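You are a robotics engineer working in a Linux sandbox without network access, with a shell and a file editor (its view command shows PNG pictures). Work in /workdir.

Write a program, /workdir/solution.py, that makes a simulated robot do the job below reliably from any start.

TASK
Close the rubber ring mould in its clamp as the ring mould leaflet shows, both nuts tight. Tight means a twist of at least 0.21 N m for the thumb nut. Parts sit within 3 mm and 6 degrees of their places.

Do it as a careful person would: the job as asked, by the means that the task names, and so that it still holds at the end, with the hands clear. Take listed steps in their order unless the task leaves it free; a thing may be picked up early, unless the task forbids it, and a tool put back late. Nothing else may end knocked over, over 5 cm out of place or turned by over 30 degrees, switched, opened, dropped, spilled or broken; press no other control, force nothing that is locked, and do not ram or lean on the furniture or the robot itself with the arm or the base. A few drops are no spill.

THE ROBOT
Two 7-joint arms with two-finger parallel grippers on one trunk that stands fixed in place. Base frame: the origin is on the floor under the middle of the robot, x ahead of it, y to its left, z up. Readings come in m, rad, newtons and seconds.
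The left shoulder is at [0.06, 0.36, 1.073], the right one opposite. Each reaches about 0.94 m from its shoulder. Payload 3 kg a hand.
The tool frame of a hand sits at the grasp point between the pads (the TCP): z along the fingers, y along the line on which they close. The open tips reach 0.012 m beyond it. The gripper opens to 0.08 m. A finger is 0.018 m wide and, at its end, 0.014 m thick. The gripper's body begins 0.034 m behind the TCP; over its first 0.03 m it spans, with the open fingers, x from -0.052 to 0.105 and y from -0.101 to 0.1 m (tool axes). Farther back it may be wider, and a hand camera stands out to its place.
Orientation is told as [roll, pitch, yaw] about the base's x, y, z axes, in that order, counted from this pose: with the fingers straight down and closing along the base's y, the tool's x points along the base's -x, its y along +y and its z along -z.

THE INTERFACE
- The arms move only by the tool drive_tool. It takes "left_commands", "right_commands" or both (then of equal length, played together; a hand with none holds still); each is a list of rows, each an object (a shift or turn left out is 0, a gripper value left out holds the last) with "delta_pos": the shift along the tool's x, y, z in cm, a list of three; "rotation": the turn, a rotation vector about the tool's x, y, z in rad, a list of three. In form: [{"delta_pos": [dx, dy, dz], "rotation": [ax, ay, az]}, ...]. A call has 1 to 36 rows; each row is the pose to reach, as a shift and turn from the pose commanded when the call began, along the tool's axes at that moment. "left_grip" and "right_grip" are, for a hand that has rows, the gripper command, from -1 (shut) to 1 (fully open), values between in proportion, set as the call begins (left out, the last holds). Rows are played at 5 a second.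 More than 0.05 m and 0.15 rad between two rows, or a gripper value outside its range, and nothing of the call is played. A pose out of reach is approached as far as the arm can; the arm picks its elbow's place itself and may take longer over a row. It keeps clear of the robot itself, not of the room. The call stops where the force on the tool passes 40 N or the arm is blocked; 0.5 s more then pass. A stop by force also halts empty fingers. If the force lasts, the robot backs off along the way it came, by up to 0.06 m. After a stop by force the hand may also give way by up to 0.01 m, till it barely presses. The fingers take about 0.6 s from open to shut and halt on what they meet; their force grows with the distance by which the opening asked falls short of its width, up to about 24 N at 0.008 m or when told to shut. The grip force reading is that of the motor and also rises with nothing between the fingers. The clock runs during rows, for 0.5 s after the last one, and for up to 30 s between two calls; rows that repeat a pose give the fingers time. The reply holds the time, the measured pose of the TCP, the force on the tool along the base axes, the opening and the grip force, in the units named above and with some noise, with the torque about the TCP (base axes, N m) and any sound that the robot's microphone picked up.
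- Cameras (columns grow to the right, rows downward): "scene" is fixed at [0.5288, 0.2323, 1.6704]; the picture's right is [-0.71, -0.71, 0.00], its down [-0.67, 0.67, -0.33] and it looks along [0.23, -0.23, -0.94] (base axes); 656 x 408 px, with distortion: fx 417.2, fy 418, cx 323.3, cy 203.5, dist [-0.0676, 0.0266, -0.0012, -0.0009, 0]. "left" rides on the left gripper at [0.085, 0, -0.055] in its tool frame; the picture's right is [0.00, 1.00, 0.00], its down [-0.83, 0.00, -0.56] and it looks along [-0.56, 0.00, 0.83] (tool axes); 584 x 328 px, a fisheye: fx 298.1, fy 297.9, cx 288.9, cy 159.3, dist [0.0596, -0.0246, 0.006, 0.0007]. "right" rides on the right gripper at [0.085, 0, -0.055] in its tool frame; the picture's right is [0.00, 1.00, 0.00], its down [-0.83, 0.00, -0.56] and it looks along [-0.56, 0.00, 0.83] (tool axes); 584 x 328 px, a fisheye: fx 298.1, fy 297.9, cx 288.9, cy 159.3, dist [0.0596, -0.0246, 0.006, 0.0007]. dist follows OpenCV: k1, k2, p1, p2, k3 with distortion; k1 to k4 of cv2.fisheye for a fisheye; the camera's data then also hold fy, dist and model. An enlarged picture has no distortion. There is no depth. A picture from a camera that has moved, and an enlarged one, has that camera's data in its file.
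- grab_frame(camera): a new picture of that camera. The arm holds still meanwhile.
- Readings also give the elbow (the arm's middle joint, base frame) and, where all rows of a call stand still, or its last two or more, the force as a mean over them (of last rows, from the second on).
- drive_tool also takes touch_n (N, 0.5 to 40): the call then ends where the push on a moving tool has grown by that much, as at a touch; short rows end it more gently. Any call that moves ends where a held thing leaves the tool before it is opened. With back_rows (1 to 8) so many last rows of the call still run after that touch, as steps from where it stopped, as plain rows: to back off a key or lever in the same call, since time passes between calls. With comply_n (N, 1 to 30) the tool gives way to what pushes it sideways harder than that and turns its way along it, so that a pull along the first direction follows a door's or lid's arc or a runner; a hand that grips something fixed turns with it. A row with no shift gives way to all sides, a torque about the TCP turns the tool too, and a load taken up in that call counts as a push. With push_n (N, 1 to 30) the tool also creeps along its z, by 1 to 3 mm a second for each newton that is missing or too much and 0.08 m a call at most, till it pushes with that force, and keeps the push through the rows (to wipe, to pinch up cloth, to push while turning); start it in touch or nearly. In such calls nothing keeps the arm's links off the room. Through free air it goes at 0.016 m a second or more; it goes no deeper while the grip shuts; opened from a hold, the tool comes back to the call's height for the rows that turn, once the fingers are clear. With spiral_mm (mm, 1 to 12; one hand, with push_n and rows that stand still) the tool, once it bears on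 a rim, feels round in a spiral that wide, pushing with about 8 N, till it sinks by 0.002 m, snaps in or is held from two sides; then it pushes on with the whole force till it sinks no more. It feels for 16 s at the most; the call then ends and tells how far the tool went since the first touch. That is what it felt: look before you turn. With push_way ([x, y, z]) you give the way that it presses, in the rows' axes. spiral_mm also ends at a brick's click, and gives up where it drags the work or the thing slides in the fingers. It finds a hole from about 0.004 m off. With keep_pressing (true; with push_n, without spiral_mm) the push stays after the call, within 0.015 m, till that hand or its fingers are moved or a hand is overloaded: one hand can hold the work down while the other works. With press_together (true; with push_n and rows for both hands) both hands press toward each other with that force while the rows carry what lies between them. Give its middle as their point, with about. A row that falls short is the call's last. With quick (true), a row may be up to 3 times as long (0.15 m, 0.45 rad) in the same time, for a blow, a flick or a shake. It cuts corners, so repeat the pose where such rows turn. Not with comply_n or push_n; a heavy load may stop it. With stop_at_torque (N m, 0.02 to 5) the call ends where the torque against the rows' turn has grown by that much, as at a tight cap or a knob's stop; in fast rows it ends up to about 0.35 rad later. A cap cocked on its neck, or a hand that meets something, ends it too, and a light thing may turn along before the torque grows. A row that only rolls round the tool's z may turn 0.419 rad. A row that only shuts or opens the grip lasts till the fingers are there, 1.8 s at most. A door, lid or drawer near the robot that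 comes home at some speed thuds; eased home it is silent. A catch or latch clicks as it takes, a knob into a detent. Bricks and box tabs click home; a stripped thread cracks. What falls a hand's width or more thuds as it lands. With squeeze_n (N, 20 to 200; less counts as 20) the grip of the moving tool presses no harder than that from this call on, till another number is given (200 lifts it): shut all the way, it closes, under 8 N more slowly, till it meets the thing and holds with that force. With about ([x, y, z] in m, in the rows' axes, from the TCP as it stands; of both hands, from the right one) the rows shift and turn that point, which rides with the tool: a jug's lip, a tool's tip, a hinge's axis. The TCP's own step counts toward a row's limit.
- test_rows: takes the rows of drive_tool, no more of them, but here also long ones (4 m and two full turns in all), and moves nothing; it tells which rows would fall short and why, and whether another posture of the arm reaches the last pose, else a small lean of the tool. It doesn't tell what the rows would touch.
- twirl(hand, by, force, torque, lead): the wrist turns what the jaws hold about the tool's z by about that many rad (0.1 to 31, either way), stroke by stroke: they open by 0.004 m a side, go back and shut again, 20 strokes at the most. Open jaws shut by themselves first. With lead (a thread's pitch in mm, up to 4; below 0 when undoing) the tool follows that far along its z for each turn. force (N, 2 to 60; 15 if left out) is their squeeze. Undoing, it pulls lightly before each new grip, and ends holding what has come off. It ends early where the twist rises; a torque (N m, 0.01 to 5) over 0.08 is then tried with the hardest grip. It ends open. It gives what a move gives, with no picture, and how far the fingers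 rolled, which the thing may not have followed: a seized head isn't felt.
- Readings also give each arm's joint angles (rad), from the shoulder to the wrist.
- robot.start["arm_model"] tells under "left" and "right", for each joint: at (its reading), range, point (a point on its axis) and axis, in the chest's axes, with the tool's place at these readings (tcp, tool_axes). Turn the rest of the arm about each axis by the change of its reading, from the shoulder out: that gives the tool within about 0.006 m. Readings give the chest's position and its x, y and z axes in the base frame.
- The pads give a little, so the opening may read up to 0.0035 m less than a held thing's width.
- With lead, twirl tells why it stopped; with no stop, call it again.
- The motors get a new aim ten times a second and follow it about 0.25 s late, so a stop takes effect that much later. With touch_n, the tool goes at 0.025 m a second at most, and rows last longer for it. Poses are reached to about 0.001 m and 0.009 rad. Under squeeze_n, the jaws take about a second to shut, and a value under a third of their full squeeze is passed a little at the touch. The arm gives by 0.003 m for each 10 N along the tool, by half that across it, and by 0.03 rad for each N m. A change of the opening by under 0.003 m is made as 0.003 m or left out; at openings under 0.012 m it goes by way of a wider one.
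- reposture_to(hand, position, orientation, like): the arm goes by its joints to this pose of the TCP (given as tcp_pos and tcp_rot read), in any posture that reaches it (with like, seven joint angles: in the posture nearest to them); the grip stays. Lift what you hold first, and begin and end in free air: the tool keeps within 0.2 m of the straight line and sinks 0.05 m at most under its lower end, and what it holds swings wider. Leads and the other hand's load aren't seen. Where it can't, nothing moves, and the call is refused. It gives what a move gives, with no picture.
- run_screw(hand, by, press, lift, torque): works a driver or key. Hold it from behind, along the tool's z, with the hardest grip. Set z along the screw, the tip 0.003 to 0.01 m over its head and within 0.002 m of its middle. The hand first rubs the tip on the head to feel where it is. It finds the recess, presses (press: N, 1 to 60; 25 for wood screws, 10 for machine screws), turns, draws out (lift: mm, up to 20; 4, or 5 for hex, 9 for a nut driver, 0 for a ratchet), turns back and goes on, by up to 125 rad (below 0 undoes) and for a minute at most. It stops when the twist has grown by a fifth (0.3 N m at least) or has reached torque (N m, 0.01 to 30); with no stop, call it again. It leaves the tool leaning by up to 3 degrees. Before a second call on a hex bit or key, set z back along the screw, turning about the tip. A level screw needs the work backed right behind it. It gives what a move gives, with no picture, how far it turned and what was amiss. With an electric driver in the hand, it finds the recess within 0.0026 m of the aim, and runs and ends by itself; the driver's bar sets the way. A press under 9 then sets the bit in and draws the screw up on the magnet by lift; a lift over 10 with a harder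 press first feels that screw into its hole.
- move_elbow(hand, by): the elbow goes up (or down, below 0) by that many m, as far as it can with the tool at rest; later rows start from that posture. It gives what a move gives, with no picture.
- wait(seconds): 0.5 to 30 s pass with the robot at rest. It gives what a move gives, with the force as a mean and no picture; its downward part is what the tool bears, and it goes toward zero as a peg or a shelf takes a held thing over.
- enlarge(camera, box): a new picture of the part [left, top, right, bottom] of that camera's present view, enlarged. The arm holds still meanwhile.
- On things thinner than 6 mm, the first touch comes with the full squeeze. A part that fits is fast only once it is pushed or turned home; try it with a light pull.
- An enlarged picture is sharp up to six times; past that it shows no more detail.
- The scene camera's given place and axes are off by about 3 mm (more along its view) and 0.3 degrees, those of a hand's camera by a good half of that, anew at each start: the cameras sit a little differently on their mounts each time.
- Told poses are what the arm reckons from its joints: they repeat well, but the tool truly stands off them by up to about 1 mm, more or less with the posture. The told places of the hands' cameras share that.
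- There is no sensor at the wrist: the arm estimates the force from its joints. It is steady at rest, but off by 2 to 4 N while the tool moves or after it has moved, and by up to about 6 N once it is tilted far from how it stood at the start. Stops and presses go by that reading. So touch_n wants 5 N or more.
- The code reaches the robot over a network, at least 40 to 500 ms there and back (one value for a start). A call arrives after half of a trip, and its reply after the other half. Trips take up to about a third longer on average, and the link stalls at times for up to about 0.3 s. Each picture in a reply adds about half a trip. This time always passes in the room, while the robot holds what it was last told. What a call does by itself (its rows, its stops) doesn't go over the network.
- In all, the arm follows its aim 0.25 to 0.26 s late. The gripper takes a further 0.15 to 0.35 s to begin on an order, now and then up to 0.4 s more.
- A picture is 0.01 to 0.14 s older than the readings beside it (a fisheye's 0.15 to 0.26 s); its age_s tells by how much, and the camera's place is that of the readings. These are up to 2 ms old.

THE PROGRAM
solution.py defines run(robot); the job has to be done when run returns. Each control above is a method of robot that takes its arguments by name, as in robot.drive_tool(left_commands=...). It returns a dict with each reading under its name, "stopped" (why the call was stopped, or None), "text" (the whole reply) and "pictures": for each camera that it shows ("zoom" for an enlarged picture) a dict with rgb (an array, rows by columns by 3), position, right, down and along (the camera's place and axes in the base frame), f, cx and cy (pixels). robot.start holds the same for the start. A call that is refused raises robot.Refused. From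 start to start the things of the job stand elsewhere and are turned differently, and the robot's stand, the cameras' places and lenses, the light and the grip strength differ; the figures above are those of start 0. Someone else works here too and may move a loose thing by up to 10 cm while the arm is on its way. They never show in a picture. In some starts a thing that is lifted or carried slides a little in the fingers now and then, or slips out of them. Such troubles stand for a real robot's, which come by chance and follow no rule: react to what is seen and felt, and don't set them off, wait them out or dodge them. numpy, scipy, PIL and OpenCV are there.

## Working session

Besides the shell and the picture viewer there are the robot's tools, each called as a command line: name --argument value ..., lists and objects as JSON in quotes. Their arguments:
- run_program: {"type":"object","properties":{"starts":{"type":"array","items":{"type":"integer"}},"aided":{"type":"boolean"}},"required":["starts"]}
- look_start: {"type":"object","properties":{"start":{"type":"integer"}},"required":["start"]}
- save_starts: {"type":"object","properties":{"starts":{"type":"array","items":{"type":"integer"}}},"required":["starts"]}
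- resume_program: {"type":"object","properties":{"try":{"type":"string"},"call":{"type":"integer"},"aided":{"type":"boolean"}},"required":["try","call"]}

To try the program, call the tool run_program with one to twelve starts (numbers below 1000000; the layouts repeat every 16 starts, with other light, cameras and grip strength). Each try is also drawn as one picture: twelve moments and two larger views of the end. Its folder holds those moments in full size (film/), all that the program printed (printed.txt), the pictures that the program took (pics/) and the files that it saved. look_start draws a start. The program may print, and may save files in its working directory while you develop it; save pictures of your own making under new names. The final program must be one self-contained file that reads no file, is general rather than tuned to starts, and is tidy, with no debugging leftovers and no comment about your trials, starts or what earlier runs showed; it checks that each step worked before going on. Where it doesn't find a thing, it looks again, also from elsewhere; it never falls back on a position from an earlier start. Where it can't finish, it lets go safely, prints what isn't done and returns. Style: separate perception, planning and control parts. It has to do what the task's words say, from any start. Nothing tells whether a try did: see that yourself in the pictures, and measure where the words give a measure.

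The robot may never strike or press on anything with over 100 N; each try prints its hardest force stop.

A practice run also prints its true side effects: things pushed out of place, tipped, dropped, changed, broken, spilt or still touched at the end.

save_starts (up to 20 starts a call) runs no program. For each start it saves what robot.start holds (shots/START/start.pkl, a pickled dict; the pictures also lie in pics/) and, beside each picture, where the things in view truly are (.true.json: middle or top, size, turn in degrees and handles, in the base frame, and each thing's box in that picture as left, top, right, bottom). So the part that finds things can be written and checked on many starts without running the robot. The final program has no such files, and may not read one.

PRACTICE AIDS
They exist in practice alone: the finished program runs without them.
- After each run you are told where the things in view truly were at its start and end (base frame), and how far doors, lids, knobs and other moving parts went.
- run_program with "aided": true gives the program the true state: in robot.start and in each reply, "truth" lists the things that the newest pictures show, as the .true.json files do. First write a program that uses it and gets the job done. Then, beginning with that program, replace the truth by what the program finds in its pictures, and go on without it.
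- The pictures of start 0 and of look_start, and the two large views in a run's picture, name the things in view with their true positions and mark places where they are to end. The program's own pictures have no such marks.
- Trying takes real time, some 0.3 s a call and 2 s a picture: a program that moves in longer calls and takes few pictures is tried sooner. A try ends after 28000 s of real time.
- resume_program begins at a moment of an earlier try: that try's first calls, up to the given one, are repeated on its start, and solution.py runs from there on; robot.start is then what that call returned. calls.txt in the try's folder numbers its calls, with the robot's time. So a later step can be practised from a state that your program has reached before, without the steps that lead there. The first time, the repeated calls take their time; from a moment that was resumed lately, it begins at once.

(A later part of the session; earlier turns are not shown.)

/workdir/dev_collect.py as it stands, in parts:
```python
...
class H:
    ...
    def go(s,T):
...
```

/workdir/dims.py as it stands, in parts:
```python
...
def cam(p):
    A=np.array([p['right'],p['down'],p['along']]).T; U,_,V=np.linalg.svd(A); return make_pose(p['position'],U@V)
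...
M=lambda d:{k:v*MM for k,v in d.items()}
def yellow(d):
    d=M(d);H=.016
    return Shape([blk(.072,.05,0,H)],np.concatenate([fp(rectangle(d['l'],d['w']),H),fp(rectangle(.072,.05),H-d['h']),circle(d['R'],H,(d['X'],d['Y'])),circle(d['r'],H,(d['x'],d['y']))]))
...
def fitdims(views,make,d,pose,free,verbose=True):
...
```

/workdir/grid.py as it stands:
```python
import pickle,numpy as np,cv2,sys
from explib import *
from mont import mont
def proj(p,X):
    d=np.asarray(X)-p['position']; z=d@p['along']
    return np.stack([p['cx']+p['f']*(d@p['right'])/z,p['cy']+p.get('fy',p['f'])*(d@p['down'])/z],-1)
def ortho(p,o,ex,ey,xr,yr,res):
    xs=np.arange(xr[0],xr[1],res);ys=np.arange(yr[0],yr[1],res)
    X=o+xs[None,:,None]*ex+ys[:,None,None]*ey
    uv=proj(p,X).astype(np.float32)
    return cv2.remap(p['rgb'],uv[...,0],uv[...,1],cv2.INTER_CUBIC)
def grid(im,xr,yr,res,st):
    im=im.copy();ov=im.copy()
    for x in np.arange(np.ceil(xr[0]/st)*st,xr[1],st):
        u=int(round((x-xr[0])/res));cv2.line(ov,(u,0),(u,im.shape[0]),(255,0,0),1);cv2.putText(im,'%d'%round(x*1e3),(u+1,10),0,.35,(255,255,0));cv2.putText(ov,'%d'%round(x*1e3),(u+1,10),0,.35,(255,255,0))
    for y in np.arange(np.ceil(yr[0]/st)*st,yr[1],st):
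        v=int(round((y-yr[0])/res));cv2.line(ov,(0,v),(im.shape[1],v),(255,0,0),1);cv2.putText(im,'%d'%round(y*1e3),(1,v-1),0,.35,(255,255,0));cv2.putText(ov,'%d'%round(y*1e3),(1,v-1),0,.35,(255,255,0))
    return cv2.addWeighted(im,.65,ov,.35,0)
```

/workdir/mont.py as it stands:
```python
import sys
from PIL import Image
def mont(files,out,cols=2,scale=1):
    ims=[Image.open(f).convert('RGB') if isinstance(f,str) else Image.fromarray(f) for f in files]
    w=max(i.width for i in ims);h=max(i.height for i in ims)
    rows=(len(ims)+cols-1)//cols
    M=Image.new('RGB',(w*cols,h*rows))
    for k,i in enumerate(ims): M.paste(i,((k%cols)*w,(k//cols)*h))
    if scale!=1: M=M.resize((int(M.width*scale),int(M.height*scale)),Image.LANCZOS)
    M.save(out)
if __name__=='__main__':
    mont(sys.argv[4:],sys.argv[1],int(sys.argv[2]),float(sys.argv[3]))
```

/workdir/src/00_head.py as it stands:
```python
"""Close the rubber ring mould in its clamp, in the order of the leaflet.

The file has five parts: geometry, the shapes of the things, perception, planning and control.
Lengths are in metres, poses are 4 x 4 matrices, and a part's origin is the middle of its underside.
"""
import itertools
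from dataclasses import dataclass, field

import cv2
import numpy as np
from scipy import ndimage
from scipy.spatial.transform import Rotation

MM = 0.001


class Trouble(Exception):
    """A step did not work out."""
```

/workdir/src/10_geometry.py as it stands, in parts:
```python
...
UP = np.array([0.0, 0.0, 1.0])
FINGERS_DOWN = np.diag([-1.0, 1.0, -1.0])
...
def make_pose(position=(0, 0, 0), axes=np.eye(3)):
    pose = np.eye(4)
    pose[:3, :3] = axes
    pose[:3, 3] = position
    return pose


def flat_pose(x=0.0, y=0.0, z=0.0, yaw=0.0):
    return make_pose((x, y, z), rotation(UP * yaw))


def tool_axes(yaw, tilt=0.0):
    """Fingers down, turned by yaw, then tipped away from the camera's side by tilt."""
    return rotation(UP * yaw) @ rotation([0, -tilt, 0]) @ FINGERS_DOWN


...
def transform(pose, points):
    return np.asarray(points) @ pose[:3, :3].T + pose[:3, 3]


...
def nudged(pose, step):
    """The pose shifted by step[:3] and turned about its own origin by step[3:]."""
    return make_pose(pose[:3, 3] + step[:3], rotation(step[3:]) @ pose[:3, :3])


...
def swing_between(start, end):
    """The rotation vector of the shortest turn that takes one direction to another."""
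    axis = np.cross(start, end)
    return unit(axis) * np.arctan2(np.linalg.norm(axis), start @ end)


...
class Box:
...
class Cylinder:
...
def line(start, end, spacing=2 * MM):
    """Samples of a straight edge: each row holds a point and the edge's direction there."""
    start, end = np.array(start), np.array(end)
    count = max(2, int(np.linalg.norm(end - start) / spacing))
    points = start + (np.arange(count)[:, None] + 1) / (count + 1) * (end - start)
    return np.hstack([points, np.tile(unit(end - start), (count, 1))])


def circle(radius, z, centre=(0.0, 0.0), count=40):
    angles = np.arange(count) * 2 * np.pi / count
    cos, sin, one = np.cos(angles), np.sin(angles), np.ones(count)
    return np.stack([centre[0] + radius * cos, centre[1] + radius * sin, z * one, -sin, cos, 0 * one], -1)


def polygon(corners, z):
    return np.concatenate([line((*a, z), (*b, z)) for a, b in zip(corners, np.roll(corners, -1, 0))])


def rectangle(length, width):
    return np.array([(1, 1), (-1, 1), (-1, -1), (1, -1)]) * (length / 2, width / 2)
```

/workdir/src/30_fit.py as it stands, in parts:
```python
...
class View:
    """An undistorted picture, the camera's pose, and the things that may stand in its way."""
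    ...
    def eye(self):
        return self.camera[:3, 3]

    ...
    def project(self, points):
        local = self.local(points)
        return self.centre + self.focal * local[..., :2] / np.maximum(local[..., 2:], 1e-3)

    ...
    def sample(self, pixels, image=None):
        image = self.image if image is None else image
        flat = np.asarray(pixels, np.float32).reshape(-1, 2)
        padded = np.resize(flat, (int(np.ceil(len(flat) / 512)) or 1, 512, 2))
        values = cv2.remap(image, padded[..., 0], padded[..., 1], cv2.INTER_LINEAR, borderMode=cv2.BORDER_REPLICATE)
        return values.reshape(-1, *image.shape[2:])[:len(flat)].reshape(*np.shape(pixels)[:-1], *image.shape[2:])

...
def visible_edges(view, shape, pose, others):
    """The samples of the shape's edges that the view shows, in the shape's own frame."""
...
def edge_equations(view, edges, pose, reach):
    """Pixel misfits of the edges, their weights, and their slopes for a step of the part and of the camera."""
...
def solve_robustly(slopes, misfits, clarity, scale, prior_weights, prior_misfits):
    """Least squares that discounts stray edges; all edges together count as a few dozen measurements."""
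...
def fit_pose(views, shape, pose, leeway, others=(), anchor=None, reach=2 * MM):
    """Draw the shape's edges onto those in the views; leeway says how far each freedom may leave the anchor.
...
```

View /workdir/v/a.png

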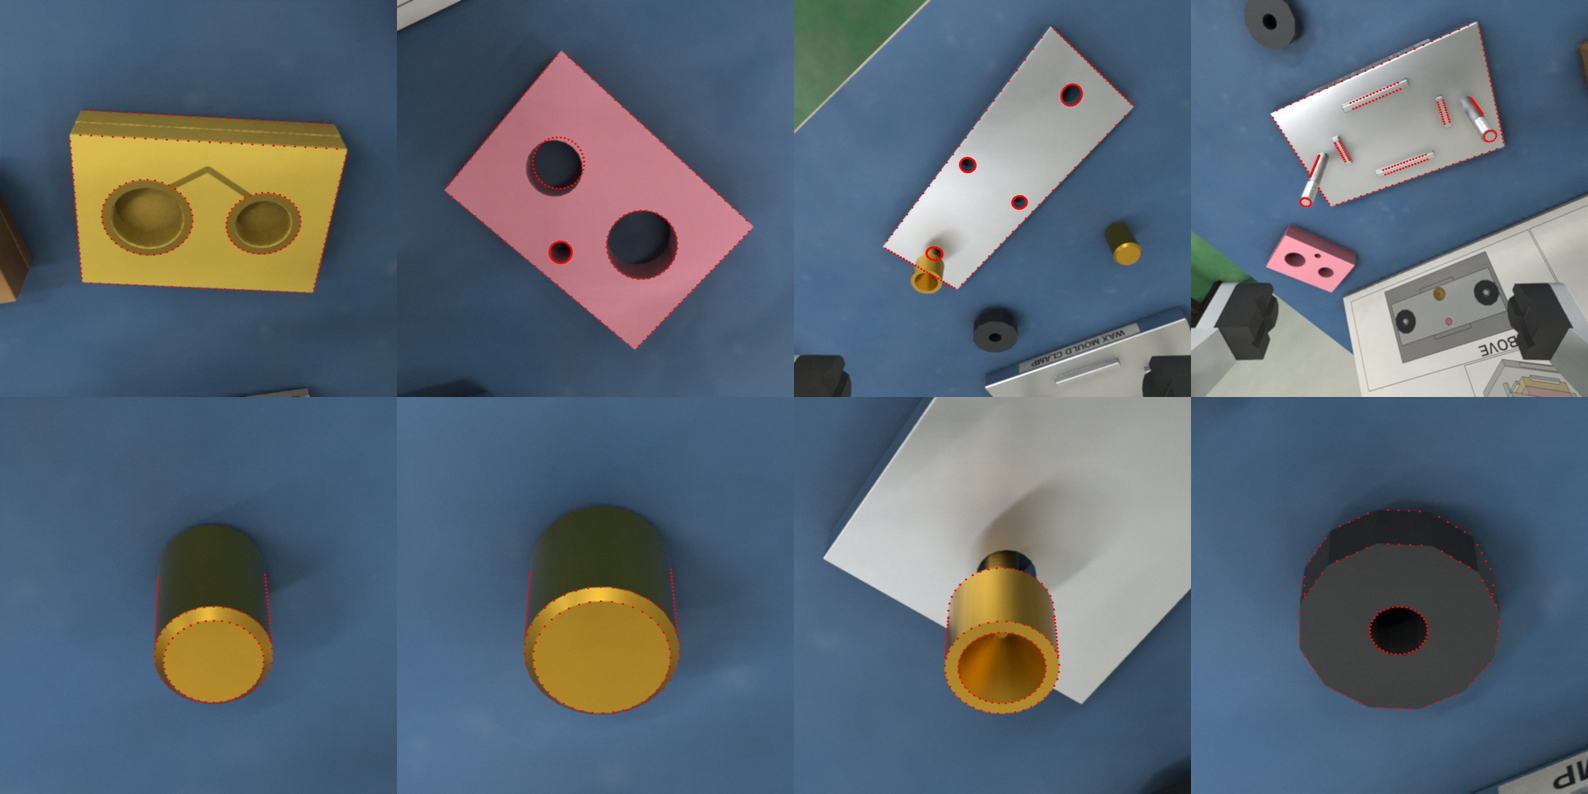

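```bash
cd /workdir; cat > dims2.py <<'E'
exec(open('dims.py').read().split("if __name__")[0])
from grid import grid
log,j,T=pickle.load(open('runs/007_start11/log.pkl','rb'))
def V(n): return [View(l['pic'],cam(l['pic']),l['tool'],l['width']) for l in log if l['tag']==n]
def P(n): t=T[n];return flat_pose(*t['centre'][:2],.742,np.radians(t['yaw']))
def rect(v,pose,z,xr,yr,res,st,plane='xy'):
    xs=np.arange(xr[0],xr[1],res);ys=np.arange(yr[0],yr[1],res);X,Y=np.meshgrid(xs,ys)
    Q=np.stack([X,Y,X*0+z],-1) if plane=='xy' else np.stack([X,X*0+z,Y],-1)
    return grid(v.sample(v.project(transform(pose,Q)),v.rgb),xr,yr,res,st)
n='pink mould half';d,ps=fitdims(V(n),pink,dict(l=72,w=50,h=16,R=10,X=16,Y=0,r=7.8,x=-17,y=0,s=3.2,sx=0,sy=-17),P(n),'R X r x s sy'.split())
n='stout brass core';fitdims(V(n),core,dict(R=9.75,z=21.8,r=8.55),P(n),'z r'.split())
n='slim brass core';fitdims(V(n),core,dict(R=7.45,z=21.8,r=6.25),P(n),'z r'.split())
n='yellow mould half';d,py=fitdims(V(n),yellow,dict(l=71.7,w=49.7,h=16,R=12.8,X=16,Y=0,r=10.5,x=-17,y=0),P(n),'w h R X r x'.split())
vy=V(n)
L=pickle.load(open('runs/004_start2/log.pkl','rb'))
mk=lambda l:View(l[2],cam(l[2]),make_pose(l[3]['left_tcp_pos'],Rotation.from_euler('xyz',l[3]['left_tcp_rot']).as_matrix()@FINGERS_DOWN),.08)
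vy=[mk(l) for l in L if l[0]=='yellow']
d,py=fitdims(vy,yellow,d,flat_pose(.528,.251,.74,np.radians(-147)),'w R r'.split())
def yel2(d):
    s=yellow(d);e=M(d);s.edges=np.concatenate([s.edges,circle(e['B'],.016,(.016,0)),circle(e['b'],.016,(-.017,0))]);return s
fitdims(vy[:1],yel2,dict(d,B=10.7,b=8.4),py[0],['B','b'])
vc=[mk(l) for l in L if l[0] in('clamp','clampL','clampF','clampB')]
dc,pc=fitdims(vc,clamp,dict(l=148.8,w=88.8,r=3.9,X=56,rt=3,top=72,yo=30.6,yi=26.8,xo=41.6,xi=37.8,rz=17),flat_pose(.579,.035,.74,np.radians(106)),'w r X rt top yo yi xo xi rz'.split())
mont([rect(vy[0],py[0],.016,(-.038,.038),(-.027,.027),.0001,.005),rect(vy[1],py[1],.006,(-.038,.038),(-.027,.027),.0001,.005)],'v/a.png',2)
mont([rect(vc[0],pc[0],.017,(-.078,.078),(-.048,.048),.0002,.01),rect(vc[2],pc[2],0,(-.078,.078),(-.005,.091),.0002,.01,'xz'),rect(vc[3],pc[3],-.045,(-.078,.078),(-.01,.03),.0002,.01,'xz'),rect(vc[3],pc[3],-.031,(-.078,.078),(-.01,.03),.0002,.01,'xz')],'v/b.png',2)
im=cv2.imread('v/b.png');cv2.imwrite('v/b.png',im[:690])
E
python3 dims2.py
```

```text
{'R': 10.04, 'X': 16.01, 'r': 7.76, 'x': -16.95, 's': 3.18, 'sy': -16.99} support [1.]
    [(760.0, -159.3, 742.3)]
{'z': 21.61, 'r': 8.57} support [0.8  0.77 1.   0.96 1.  ]
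    [(613.6, 206.2, 741.7), (614.8, 207.3, 742.0), (615.6, 207.3, 742.4), (615.6, 204.4, 742.0), (614.6, 204.5, 742.2)]
{'z': 21.62, 'r': 6.28} support [0.84 0.87 0.95 0.96 1.  ]
    [(570.3, 57.4, 741.8), (572.0, 58.2, 741.7), (572.7, 57.8, 742.6), (571.8, 55.0, 742.2), (571.2, 55.4, 742.6)]
{'w': 49.74, 'h': 15.62, 'R': 12.79, 'X': 15.91, 'r': 10.52, 'x': -17.06} support [1.   1.   0.99 1.  ]
    [(723.6, 225.7, 741.9), (724.8, 228.1, 742.2), (726.3, 225.0, 741.8), (725.0, 224.9, 742.3)]
{'w': 49.77, 'R': 12.8, 'r': 10.54} support [0.99 0.96]
    [(528.2, 251.8, 742.2), (526.6, 251.2, 742.3)]
{'B': 10.01, 'b': 7.74} support [0.95]
    [(528.2, 251.8, 742.2)]
{'w': 89.0, 'r': 3.85, 'X': 56.21, 'rt': 2.99, 'top': 72.29, 'yo': 30.37, 'yi': 26.49, 'xo': 41.42, 'xi': 37.33, 'rz': 16.48} support [0.79 0.74 0.84 0.98]
    [(579.1, 35.4, 741.3), (580.1, 35.6, 741.4), (576.8, 35.0, 741.5), (579.7, 33.6, 740.6)]
```

View /workdir/v/a.png

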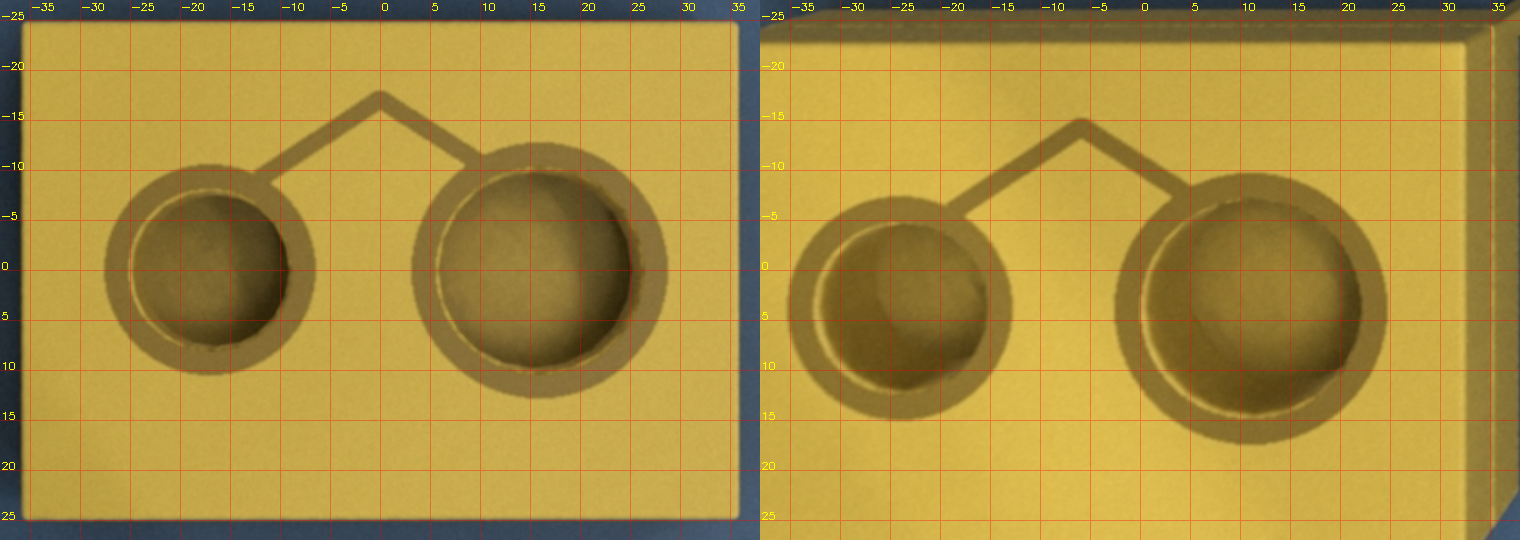

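View /workdir/v/b.png

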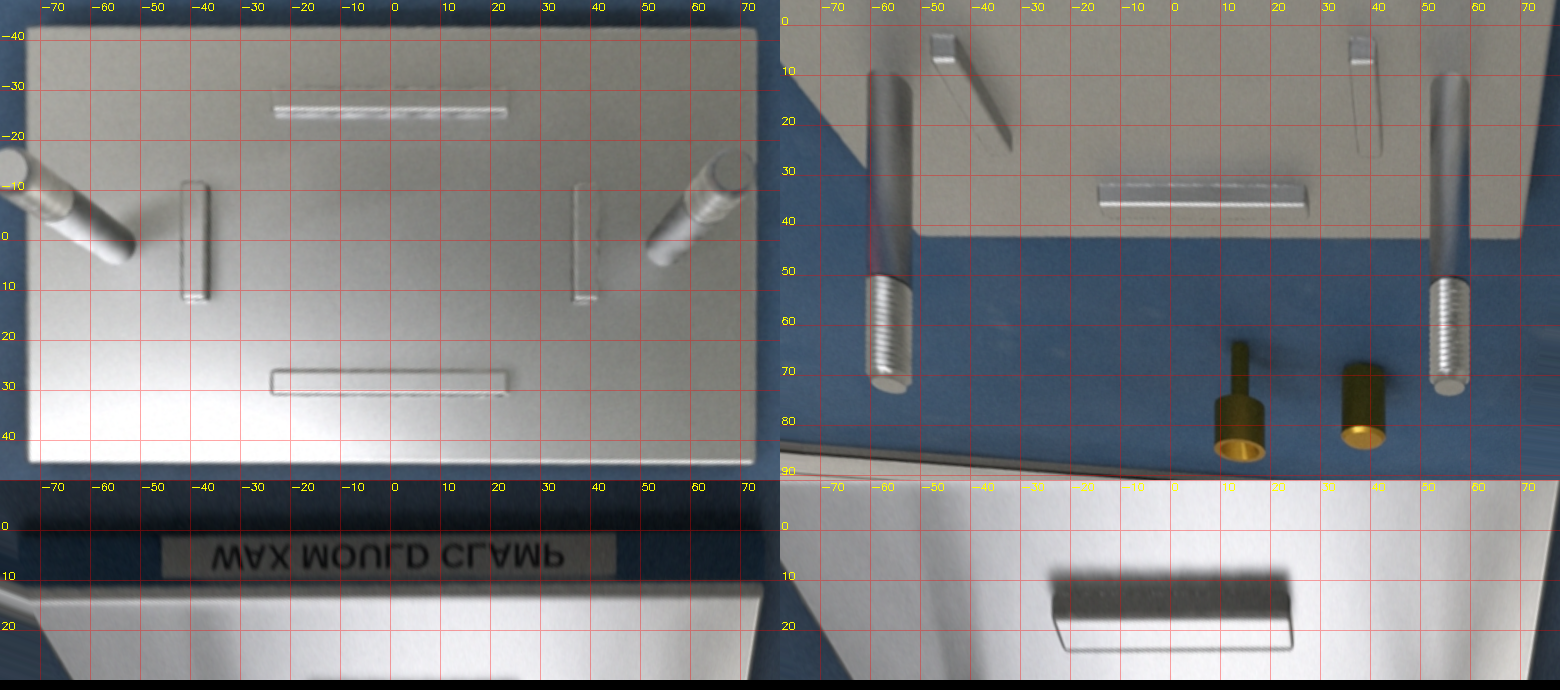

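```bash
cd /workdir; cat > src/20_shapes.py <<'E'
# ======================================================================================
# The shapes of the parts and of the hand
# ======================================================================================

@dataclass
class Shape:
    name: str
    colour: str
    height: float
    solids: list
    edges: np.ndarray
    face: np.ndarray
    round_sides: list = field(default_factory=list)
    period: float = 2 * np.pi
    width: float = 0.0

    @property
    def is_round(self):
        return self.period == 0

    @property
    def radius(self):
        return float(np.linalg.norm(self.edges[:, :2], axis=1).max())


def block(length, width, bottom, top, x=0.0, y=0.0):
    return Box((x - length / 2, y - width / 2, bottom), (x + length / 2, y + width / 2, top))


BASE_TOP, RIB_TOP, STUD_TOP = 12 * MM, 17 * MM, 72 * MM
HALF_HEIGHT, BORE_DEPTH, PLATE_HEIGHT, STEM_LENGTH = 16 * MM, 8 * MM, 8 * MM, 20 * MM
STUDS = [(56 * MM, 0.0), (-56 * MM, 0.0)]
STOUT_BORE, SLIM_BORE, SPRUE = (16 * MM, 0.0), (-17 * MM, 0.0), (0.0, -17 * MM)
PLATE_TOP = BASE_TOP + 2 * HALF_HEIGHT + PLATE_HEIGHT


def face_points(xs, ys, z):
    return np.array([(x * MM, y * MM, z) for x in xs for y in ys])


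def clamp_shape():
    ribs = [block(48 * MM, 5 * MM, BASE_TOP, RIB_TOP, y=side * 28.5 * MM) for side in (1, -1)]
    ribs += [block(5 * MM, 24 * MM, BASE_TOP, RIB_TOP, x=side * 39.5 * MM) for side in (1, -1)]
    studs = [Cylinder(3.95 * MM, BASE_TOP, STUD_TOP - 1 * MM, centre) for centre in STUDS]
    edges = [polygon(rectangle(149.4 * MM, 89.4 * MM), BASE_TOP - 0.6 * MM)]
    edges += [circle(3 * MM, STUD_TOP, centre, 14) for centre in STUDS]
    return Shape("clamp", "steel", BASE_TOP, [block(150 * MM, 90 * MM, 0, BASE_TOP)] + ribs + studs,
                 np.concatenate(edges), face_points((-68, -45, -20, 20, 45, 68), (-39, 39), BASE_TOP),
                 [Cylinder(3.95 * MM, 22 * MM, STUD_TOP - 2 * MM, centre) for centre in STUDS], np.pi, 62 * MM)


def half_shape(name, colour, bevel, circles):
    corners = rectangle(72 * MM, 50 * MM)
    edges = [polygon(rectangle(72 * MM - bevel, 50 * MM - bevel), HALF_HEIGHT - bevel / 3), polygon(corners, bevel)]
    edges += [line((*corner, 0), (*corner, HALF_HEIGHT)) for corner in corners * (1 - bevel / 0.08)]
    edges += [circle(radius * MM, HALF_HEIGHT, centre, int(4 * radius + 8)) for radius, centre in circles]
    return Shape(name, colour, HALF_HEIGHT, [block(72 * MM, 50 * MM, 0, HALF_HEIGHT)], np.concatenate(edges),
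                 face_points((-31, -16, 16, 31), (-20, 20), HALF_HEIGHT), width=50 * MM)


def plate_shape():
    edges = [polygon(rectangle(140 * MM, 52 * MM), PLATE_HEIGHT)]
    edges += [circle(4.6 * MM, PLATE_HEIGHT, centre, 28) for centre in STUDS]
    edges += [circle(3.8 * MM, PLATE_HEIGHT, (0.0, side * SPRUE[1]), 24) for side in (1, -1)]
    return Shape("pressure plate", "steel", PLATE_HEIGHT, [block(140 * MM, 52 * MM, 0, PLATE_HEIGHT)],
                 np.concatenate(edges), face_points((-64, -40, -18, 18, 40, 64), (-19, 19), PLATE_HEIGHT),
                 period=np.pi, width=52 * MM)


def core_shape(name, radius):
    height, chamfer = 23 * MM, 1.35 * MM
    body = Cylinder(radius, chamfer, height - chamfer)
    edges = [circle(radius, body.top), circle(radius - 1.18 * MM, height), circle(radius, body.bottom)]
    return Shape(name, "brass", height, [body, Cylinder(radius - 1.18 * MM, 0, height)], np.concatenate(edges),
                 circle(radius / 2, height, count=6)[:, :3], [body], 0, 2 * radius)


def bush_shape():
    height = 34 * MM
    head, stem = Cylinder(8 * MM, STEM_LENGTH, height), Cylinder(2.8 * MM, 0, STEM_LENGTH)
    edges = [circle(8 * MM, height), circle(6.14 * MM, height), circle(8 * MM, STEM_LENGTH), circle(2.8 * MM, 0, count=16)]
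    return Shape("sprue bush", "brass", height, [head, stem], np.concatenate(edges),
                 circle(7 * MM, height, count=8)[:, :3], [head, stem], 0, 16 * MM)


def nut_shape():
    height, collar = 15 * MM, 5 * MM
    corners = circle(15 * MM, 0, count=12)[:, :2]
    edges = [polygon(corners, height), polygon(corners, collar), circle(4.22 * MM, height, count=28)]
    return Shape("thumb nut", "black", height, [Cylinder(14.6 * MM, collar, height), Cylinder(10 * MM, 0, collar)],
                 np.concatenate(edges), circle(10 * MM, height, count=8)[:, :3], period=np.pi / 6, width=29 * MM)


CLAMP, PLATE, BUSH, NUT = clamp_shape(), plate_shape(), bush_shape(), nut_shape()
YELLOW = half_shape("yellow mould half", "yellow", 0.3 * MM, [(12.8, STOUT_BORE), (10.54, SLIM_BORE)])
PINK = half_shape("pink mould half", "pink", 0.0, [(10.04, STOUT_BORE), (7.76, SLIM_BORE), (3.18, SPRUE)])
STOUT, SLIM = core_shape("stout core", 9.75 * MM), core_shape("slim core", 7.45 * MM)

FINGER_TIP = 12 * MM
FULL_OPENING = 80 * MM
HAND_BODY = [Box((-22 * MM, -101 * MM, -112 * MM), (22 * MM, 101 * MM, -34 * MM)),
             Box((-53 * MM, -18 * MM, -82 * MM), (-22 * MM, 18 * MM, -44 * MM)),
             Cylinder(46 * MM, -220 * MM, -100 * MM)]
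HAND_CAMERA = Box((74 * MM, -14 * MM, -84 * MM), (109 * MM, 14 * MM, -48 * MM))


def hand_solids(opening):
    """The fingers and the hand's body in the tool's frame."""
    half = opening / 2
    fingers = []
    for side in (1, -1):
        fingers.append(block(19 * MM, 15 * MM, -9 * MM, FINGER_TIP, y=side * (half + 7 * MM)))
        fingers.append(block(21 * MM, 17 * MM, -21 * MM, -9 * MM, y=side * (half + 13.5 * MM)))
        fingers.append(block(21 * MM, 17 * MM, -34 * MM, -21 * MM, y=side * (half + 18 * MM)))
    return fingers + HAND_BODY


E
cat >> src/30_fit.py <<'E'
def fit_mount(views, shape, pose, others):
    """The small step of the camera on its mount that makes all views of one resting part agree.

    Returns the step, the part's pose, and the misfit that is left in pixels.
    """
    told = [view.camera for view in views]
    mount = np.zeros(6)
    leeway = np.array([0.02, 0.02, 0.02, 1e-3, 1e-3, 0.3] + [1.5 * MM] * 3 + [0.003] * 3)
    left = np.inf
    for reach in (3.5, 3.5, 2, 2, 1, 1, 0.7, 0.7):
        equations = [edge_equations(view, visible_edges(view, shape, pose, others), pose, reach * MM) for view in views]
        misfits, clarity, by_part, by_camera = (np.concatenate([part[k] for part in equations]) for k in range(4))
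        slopes = np.hstack([by_part, by_camera])
        prior = np.concatenate([np.zeros(3), swing_between(pose[:3, 2], UP), -mount])
        step = solve_robustly(slopes, misfits, clarity, 0.5 * equations[0][4], (0.25 * leeway) ** -2.0, prior)
        pose, mount = nudged(pose, step[:6]), mount + step[6:]
        left = float(np.median(np.abs(misfits - slopes @ step)))
        for view, camera in zip(views, told):
            view.camera = camera @ nudged(np.eye(4), mount)
    return mount, pose, left


E
cat > dl.py <<'E'
import pickle,sys,glob,json,time
for f in sorted(glob.glob('/workdir/src/[0-4]*.py')): exec(compile(open(f).read(),f,'exec'))
from mont import mont
np.set_printoptions(precision=2,suppress=True,linewidth=170)
def cam(p):
    A=np.array([p['right'],p['down'],p['along']]).T; U,_,V=np.linalg.svd(A); return make_pose(p['position'],U@V)
def draw(v,sh,pose,oth=(),im=None,col=(255,0,0)):
    im=v.rgb.copy() if im is None else im;e=visible_edges(v,sh,pose,oth)
    for p in v.project(transform(pose,e[:,:3])): cv2.circle(im,(int(p[0]*8),int(p[1]*8)),7,col,-1,cv2.LINE_AA,3)
    return im
NAMES={'yellow mould half':YELLOW,'pink mould half':PINK,'pressure plate':PLATE,'mould clamp':CLAMP,'slim brass core':SLIM,'stout brass core':STOUT,'brass sprue bush':BUSH,'thumb nut':NUT}
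def truth(s):
    T={}
    for c in('scene','left','right'):
        for t in json.load(open(f'/workdir/shots/{s%16}/pics/000_{c}.true.json'))['things']: T[(t['name'],tuple(t['centre']))]=t
    return [(NAMES[t['name']],flat_pose(*t['centre'][:2],.74,np.radians(t['yaw']))) for t in T.values() if t['name'] in NAMES]
E
python3 - <<'E'
exec(open('dl.py').read())
log,j,T=pickle.load(open('runs/007_start11/log.pkl','rb'))
ms=[]
for n,sh in NAMES.items():
    vs=[View(l['pic'],cam(l['pic']),l['tool'],l['width']) for l in log if l['tag']==n]
    if len(vs)<3: continue
    t=T[n];m,p,left=fit_mount(vs,sh,flat_pose(*t['centre'][:2],.741,np.radians(t['yaw'])),())
    Rm=vs[0].tool[:3,:3].T@vs[0].camera[:3,:3]
    print(n,'mount(tool axes)',Rm@m[:3]*1e3,m[3:]*1e3,'pose',p[:3,3]*1e3,t['centre'],'left %.2f'%left); ms.append(m)
m=np.median(ms,0)
for n,sh in NAMES.items():
    vs=[View(l['pic'],cam(l['pic'])@nudged(np.eye(4),m),l['tool'],l['width']) for l in log if l['tag']==n];t=T[n]
    o=[fit_pose([v],sh,flat_pose(*t['centre'][:2],.741,np.radians(t['yaw'])),[.01,.01,.003,.002,.002,.2]) for v in vs]
    print(n,[(np.round((p[:3,3]-[*t['centre'][:2],.74])*1e3,1).tolist(),round(s,2)) for p,s in o])
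E
python3 - <<'E'
s=open('/workdir/dev_collect.py').read()
s=s[:s.index("def run")]+'''
def looking(target,dist,yaw,lean):
    R=tool_axes(yaw,lean-0.597);al=R@[-0.5623,0,0.8269]
    return make_pose(np.array(target)-al*dist-R@[0.085,0,-0.055],R)
def run(robot):
    box=dict(last=robot.start,log=[],j=[])
    hs={k:H(robot,k,box) for k in('left','right')}
    park={'left':make_pose((0.38,0.5,1.07),tool_axes(0)),'right':make_pose((0.38,-0.5,1.07),tool_axes(0))}
    for k,sg in(('right',-1),('left',1)):
        h=hs[k]
        if k=='right': hs['left'].go(park['left'])
        for x,lean in((0.52,0.12),(0.76,0.3)):
            h.go(looking((x,sg*0.16,0.74),0.44,0,lean))
            r=robot.enlarge(camera=k,box=[128,0,456,328])
            box['log'].append(dict(side=k,pic=r['pictures']['zoom'],tool=h.pose,width=0.08))
        if k=='right': h.go(park[k])
    pickle.dump((box['log'],box['j']),open('log.pkl','wb'))
'''
open('/workdir/dev_survey.py','w').write(s)
E
cat src/00_head.py src/10_geometry.py src/45_arm.py dev_survey.py > solution.py
```

```text
yellow mould half mount(tool axes) [-0.82 -1.29  2.6 ] [ 0.41 -0.8  -0.03] pose [725.33 226.35 739.22] [0.725, 0.226, 0.748] left 0.57
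pressure plate mount(tool axes) [-0.62 -1.27  1.35] [ 0.03 -0.96 -0.13] pose [500.88  20.97 740.36] [0.501, 0.021, 0.744] left 0.43
mould clamp mount(tool axes) [-0.62 -1.12  0.84] [-0.28 -0.85 -0.1 ] pose [682.83 -18.25 741.26] [0.683, -0.018, 0.776] left 0.55
slim brass core mount(tool axes) [-0.45 -1.27  2.05] [-1.06 -1.5   0.21] pose [571.66  56.66 740.  ] [0.571, 0.056, 0.751] left 0.96
stout brass core mount(tool axes) [-0.38 -1.41  2.03] [-1.13 -0.02 -0.22] pose [614.96 205.85 739.86] [0.615, 0.206, 0.751] left 0.96
brass sprue bush mount(tool axes) [-0.23 -1.34  1.14] [-0.02 -1.15  0.33] pose [513.45 -33.52 740.31] [0.513, -0.034, 0.757] left 0.83
thumb nut mount(tool axes) [-0.58 -1.38  1.53] [-0.04 -0.78 -0.08] pose [585.66 -43.45 740.56] [0.586, -0.044, 0.747] left 0.37
yellow mould half [([0.1, -0.3, 0.5], 1.0), ([0.1, 0.6, 0.6], 0.99), ([0.6, 0.4, 0.3], 0.99), ([0.1, 0.3, 0.7], 0.99)]
pink mould half [([0.7, -0.0, 0.7], 1.0)]
pressure plate [([-0.3, -0.3, 0.6], 0.95), ([-0.6, 0.1, 0.6], 0.96), ([0.3, 0.4, 0.3], 0.92), ([-0.0, -0.4, 0.2], 0.96), ([-0.0, 0.1, 0.2], 0.92)]
mould clamp [([0.3, -0.6, 0.1], 0.76), ([-0.5, -0.2, 0.7], 0.89), ([0.1, -0.2, 0.5], 0.84), ([0.1, -0.3, 0.9], 0.75)]
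slim brass core [([0.4, 0.5, 0.8], 0.73), ([0.3, 1.0, 0.7], 0.79), ([0.8, 0.7, 1.0], 0.83), ([1.0, 0.4, 0.9], 0.88), ([0.8, 0.6, 1.1], 0.91)]
stout brass core [([-0.0, -0.4, 0.5], 0.75), ([-0.4, -0.1, 0.7], 0.7), ([0.0, 0.0, 0.7], 0.87), ([0.3, -0.2, 0.5], 0.9), ([-0.2, -0.1, 0.6], 0.88)]
brass sprue bush [([0.3, 0.4, 0.6], 0.82), ([0.6, 0.4, -0.2], 0.83), ([0.6, 0.6, 0.0], 0.95), ([-0.1, 0.5, -0.3], 0.83), ([0.6, 0.7, -0.1], 0.93)]
thumb nut [([-0.4, 0.6, 0.5], 0.94), ([-0.4, 0.7, 0.6], 0.95), ([-0.2, 0.4, 0.6], 0.89), ([-0.3, 0.4, 0.7], 0.85)]
```

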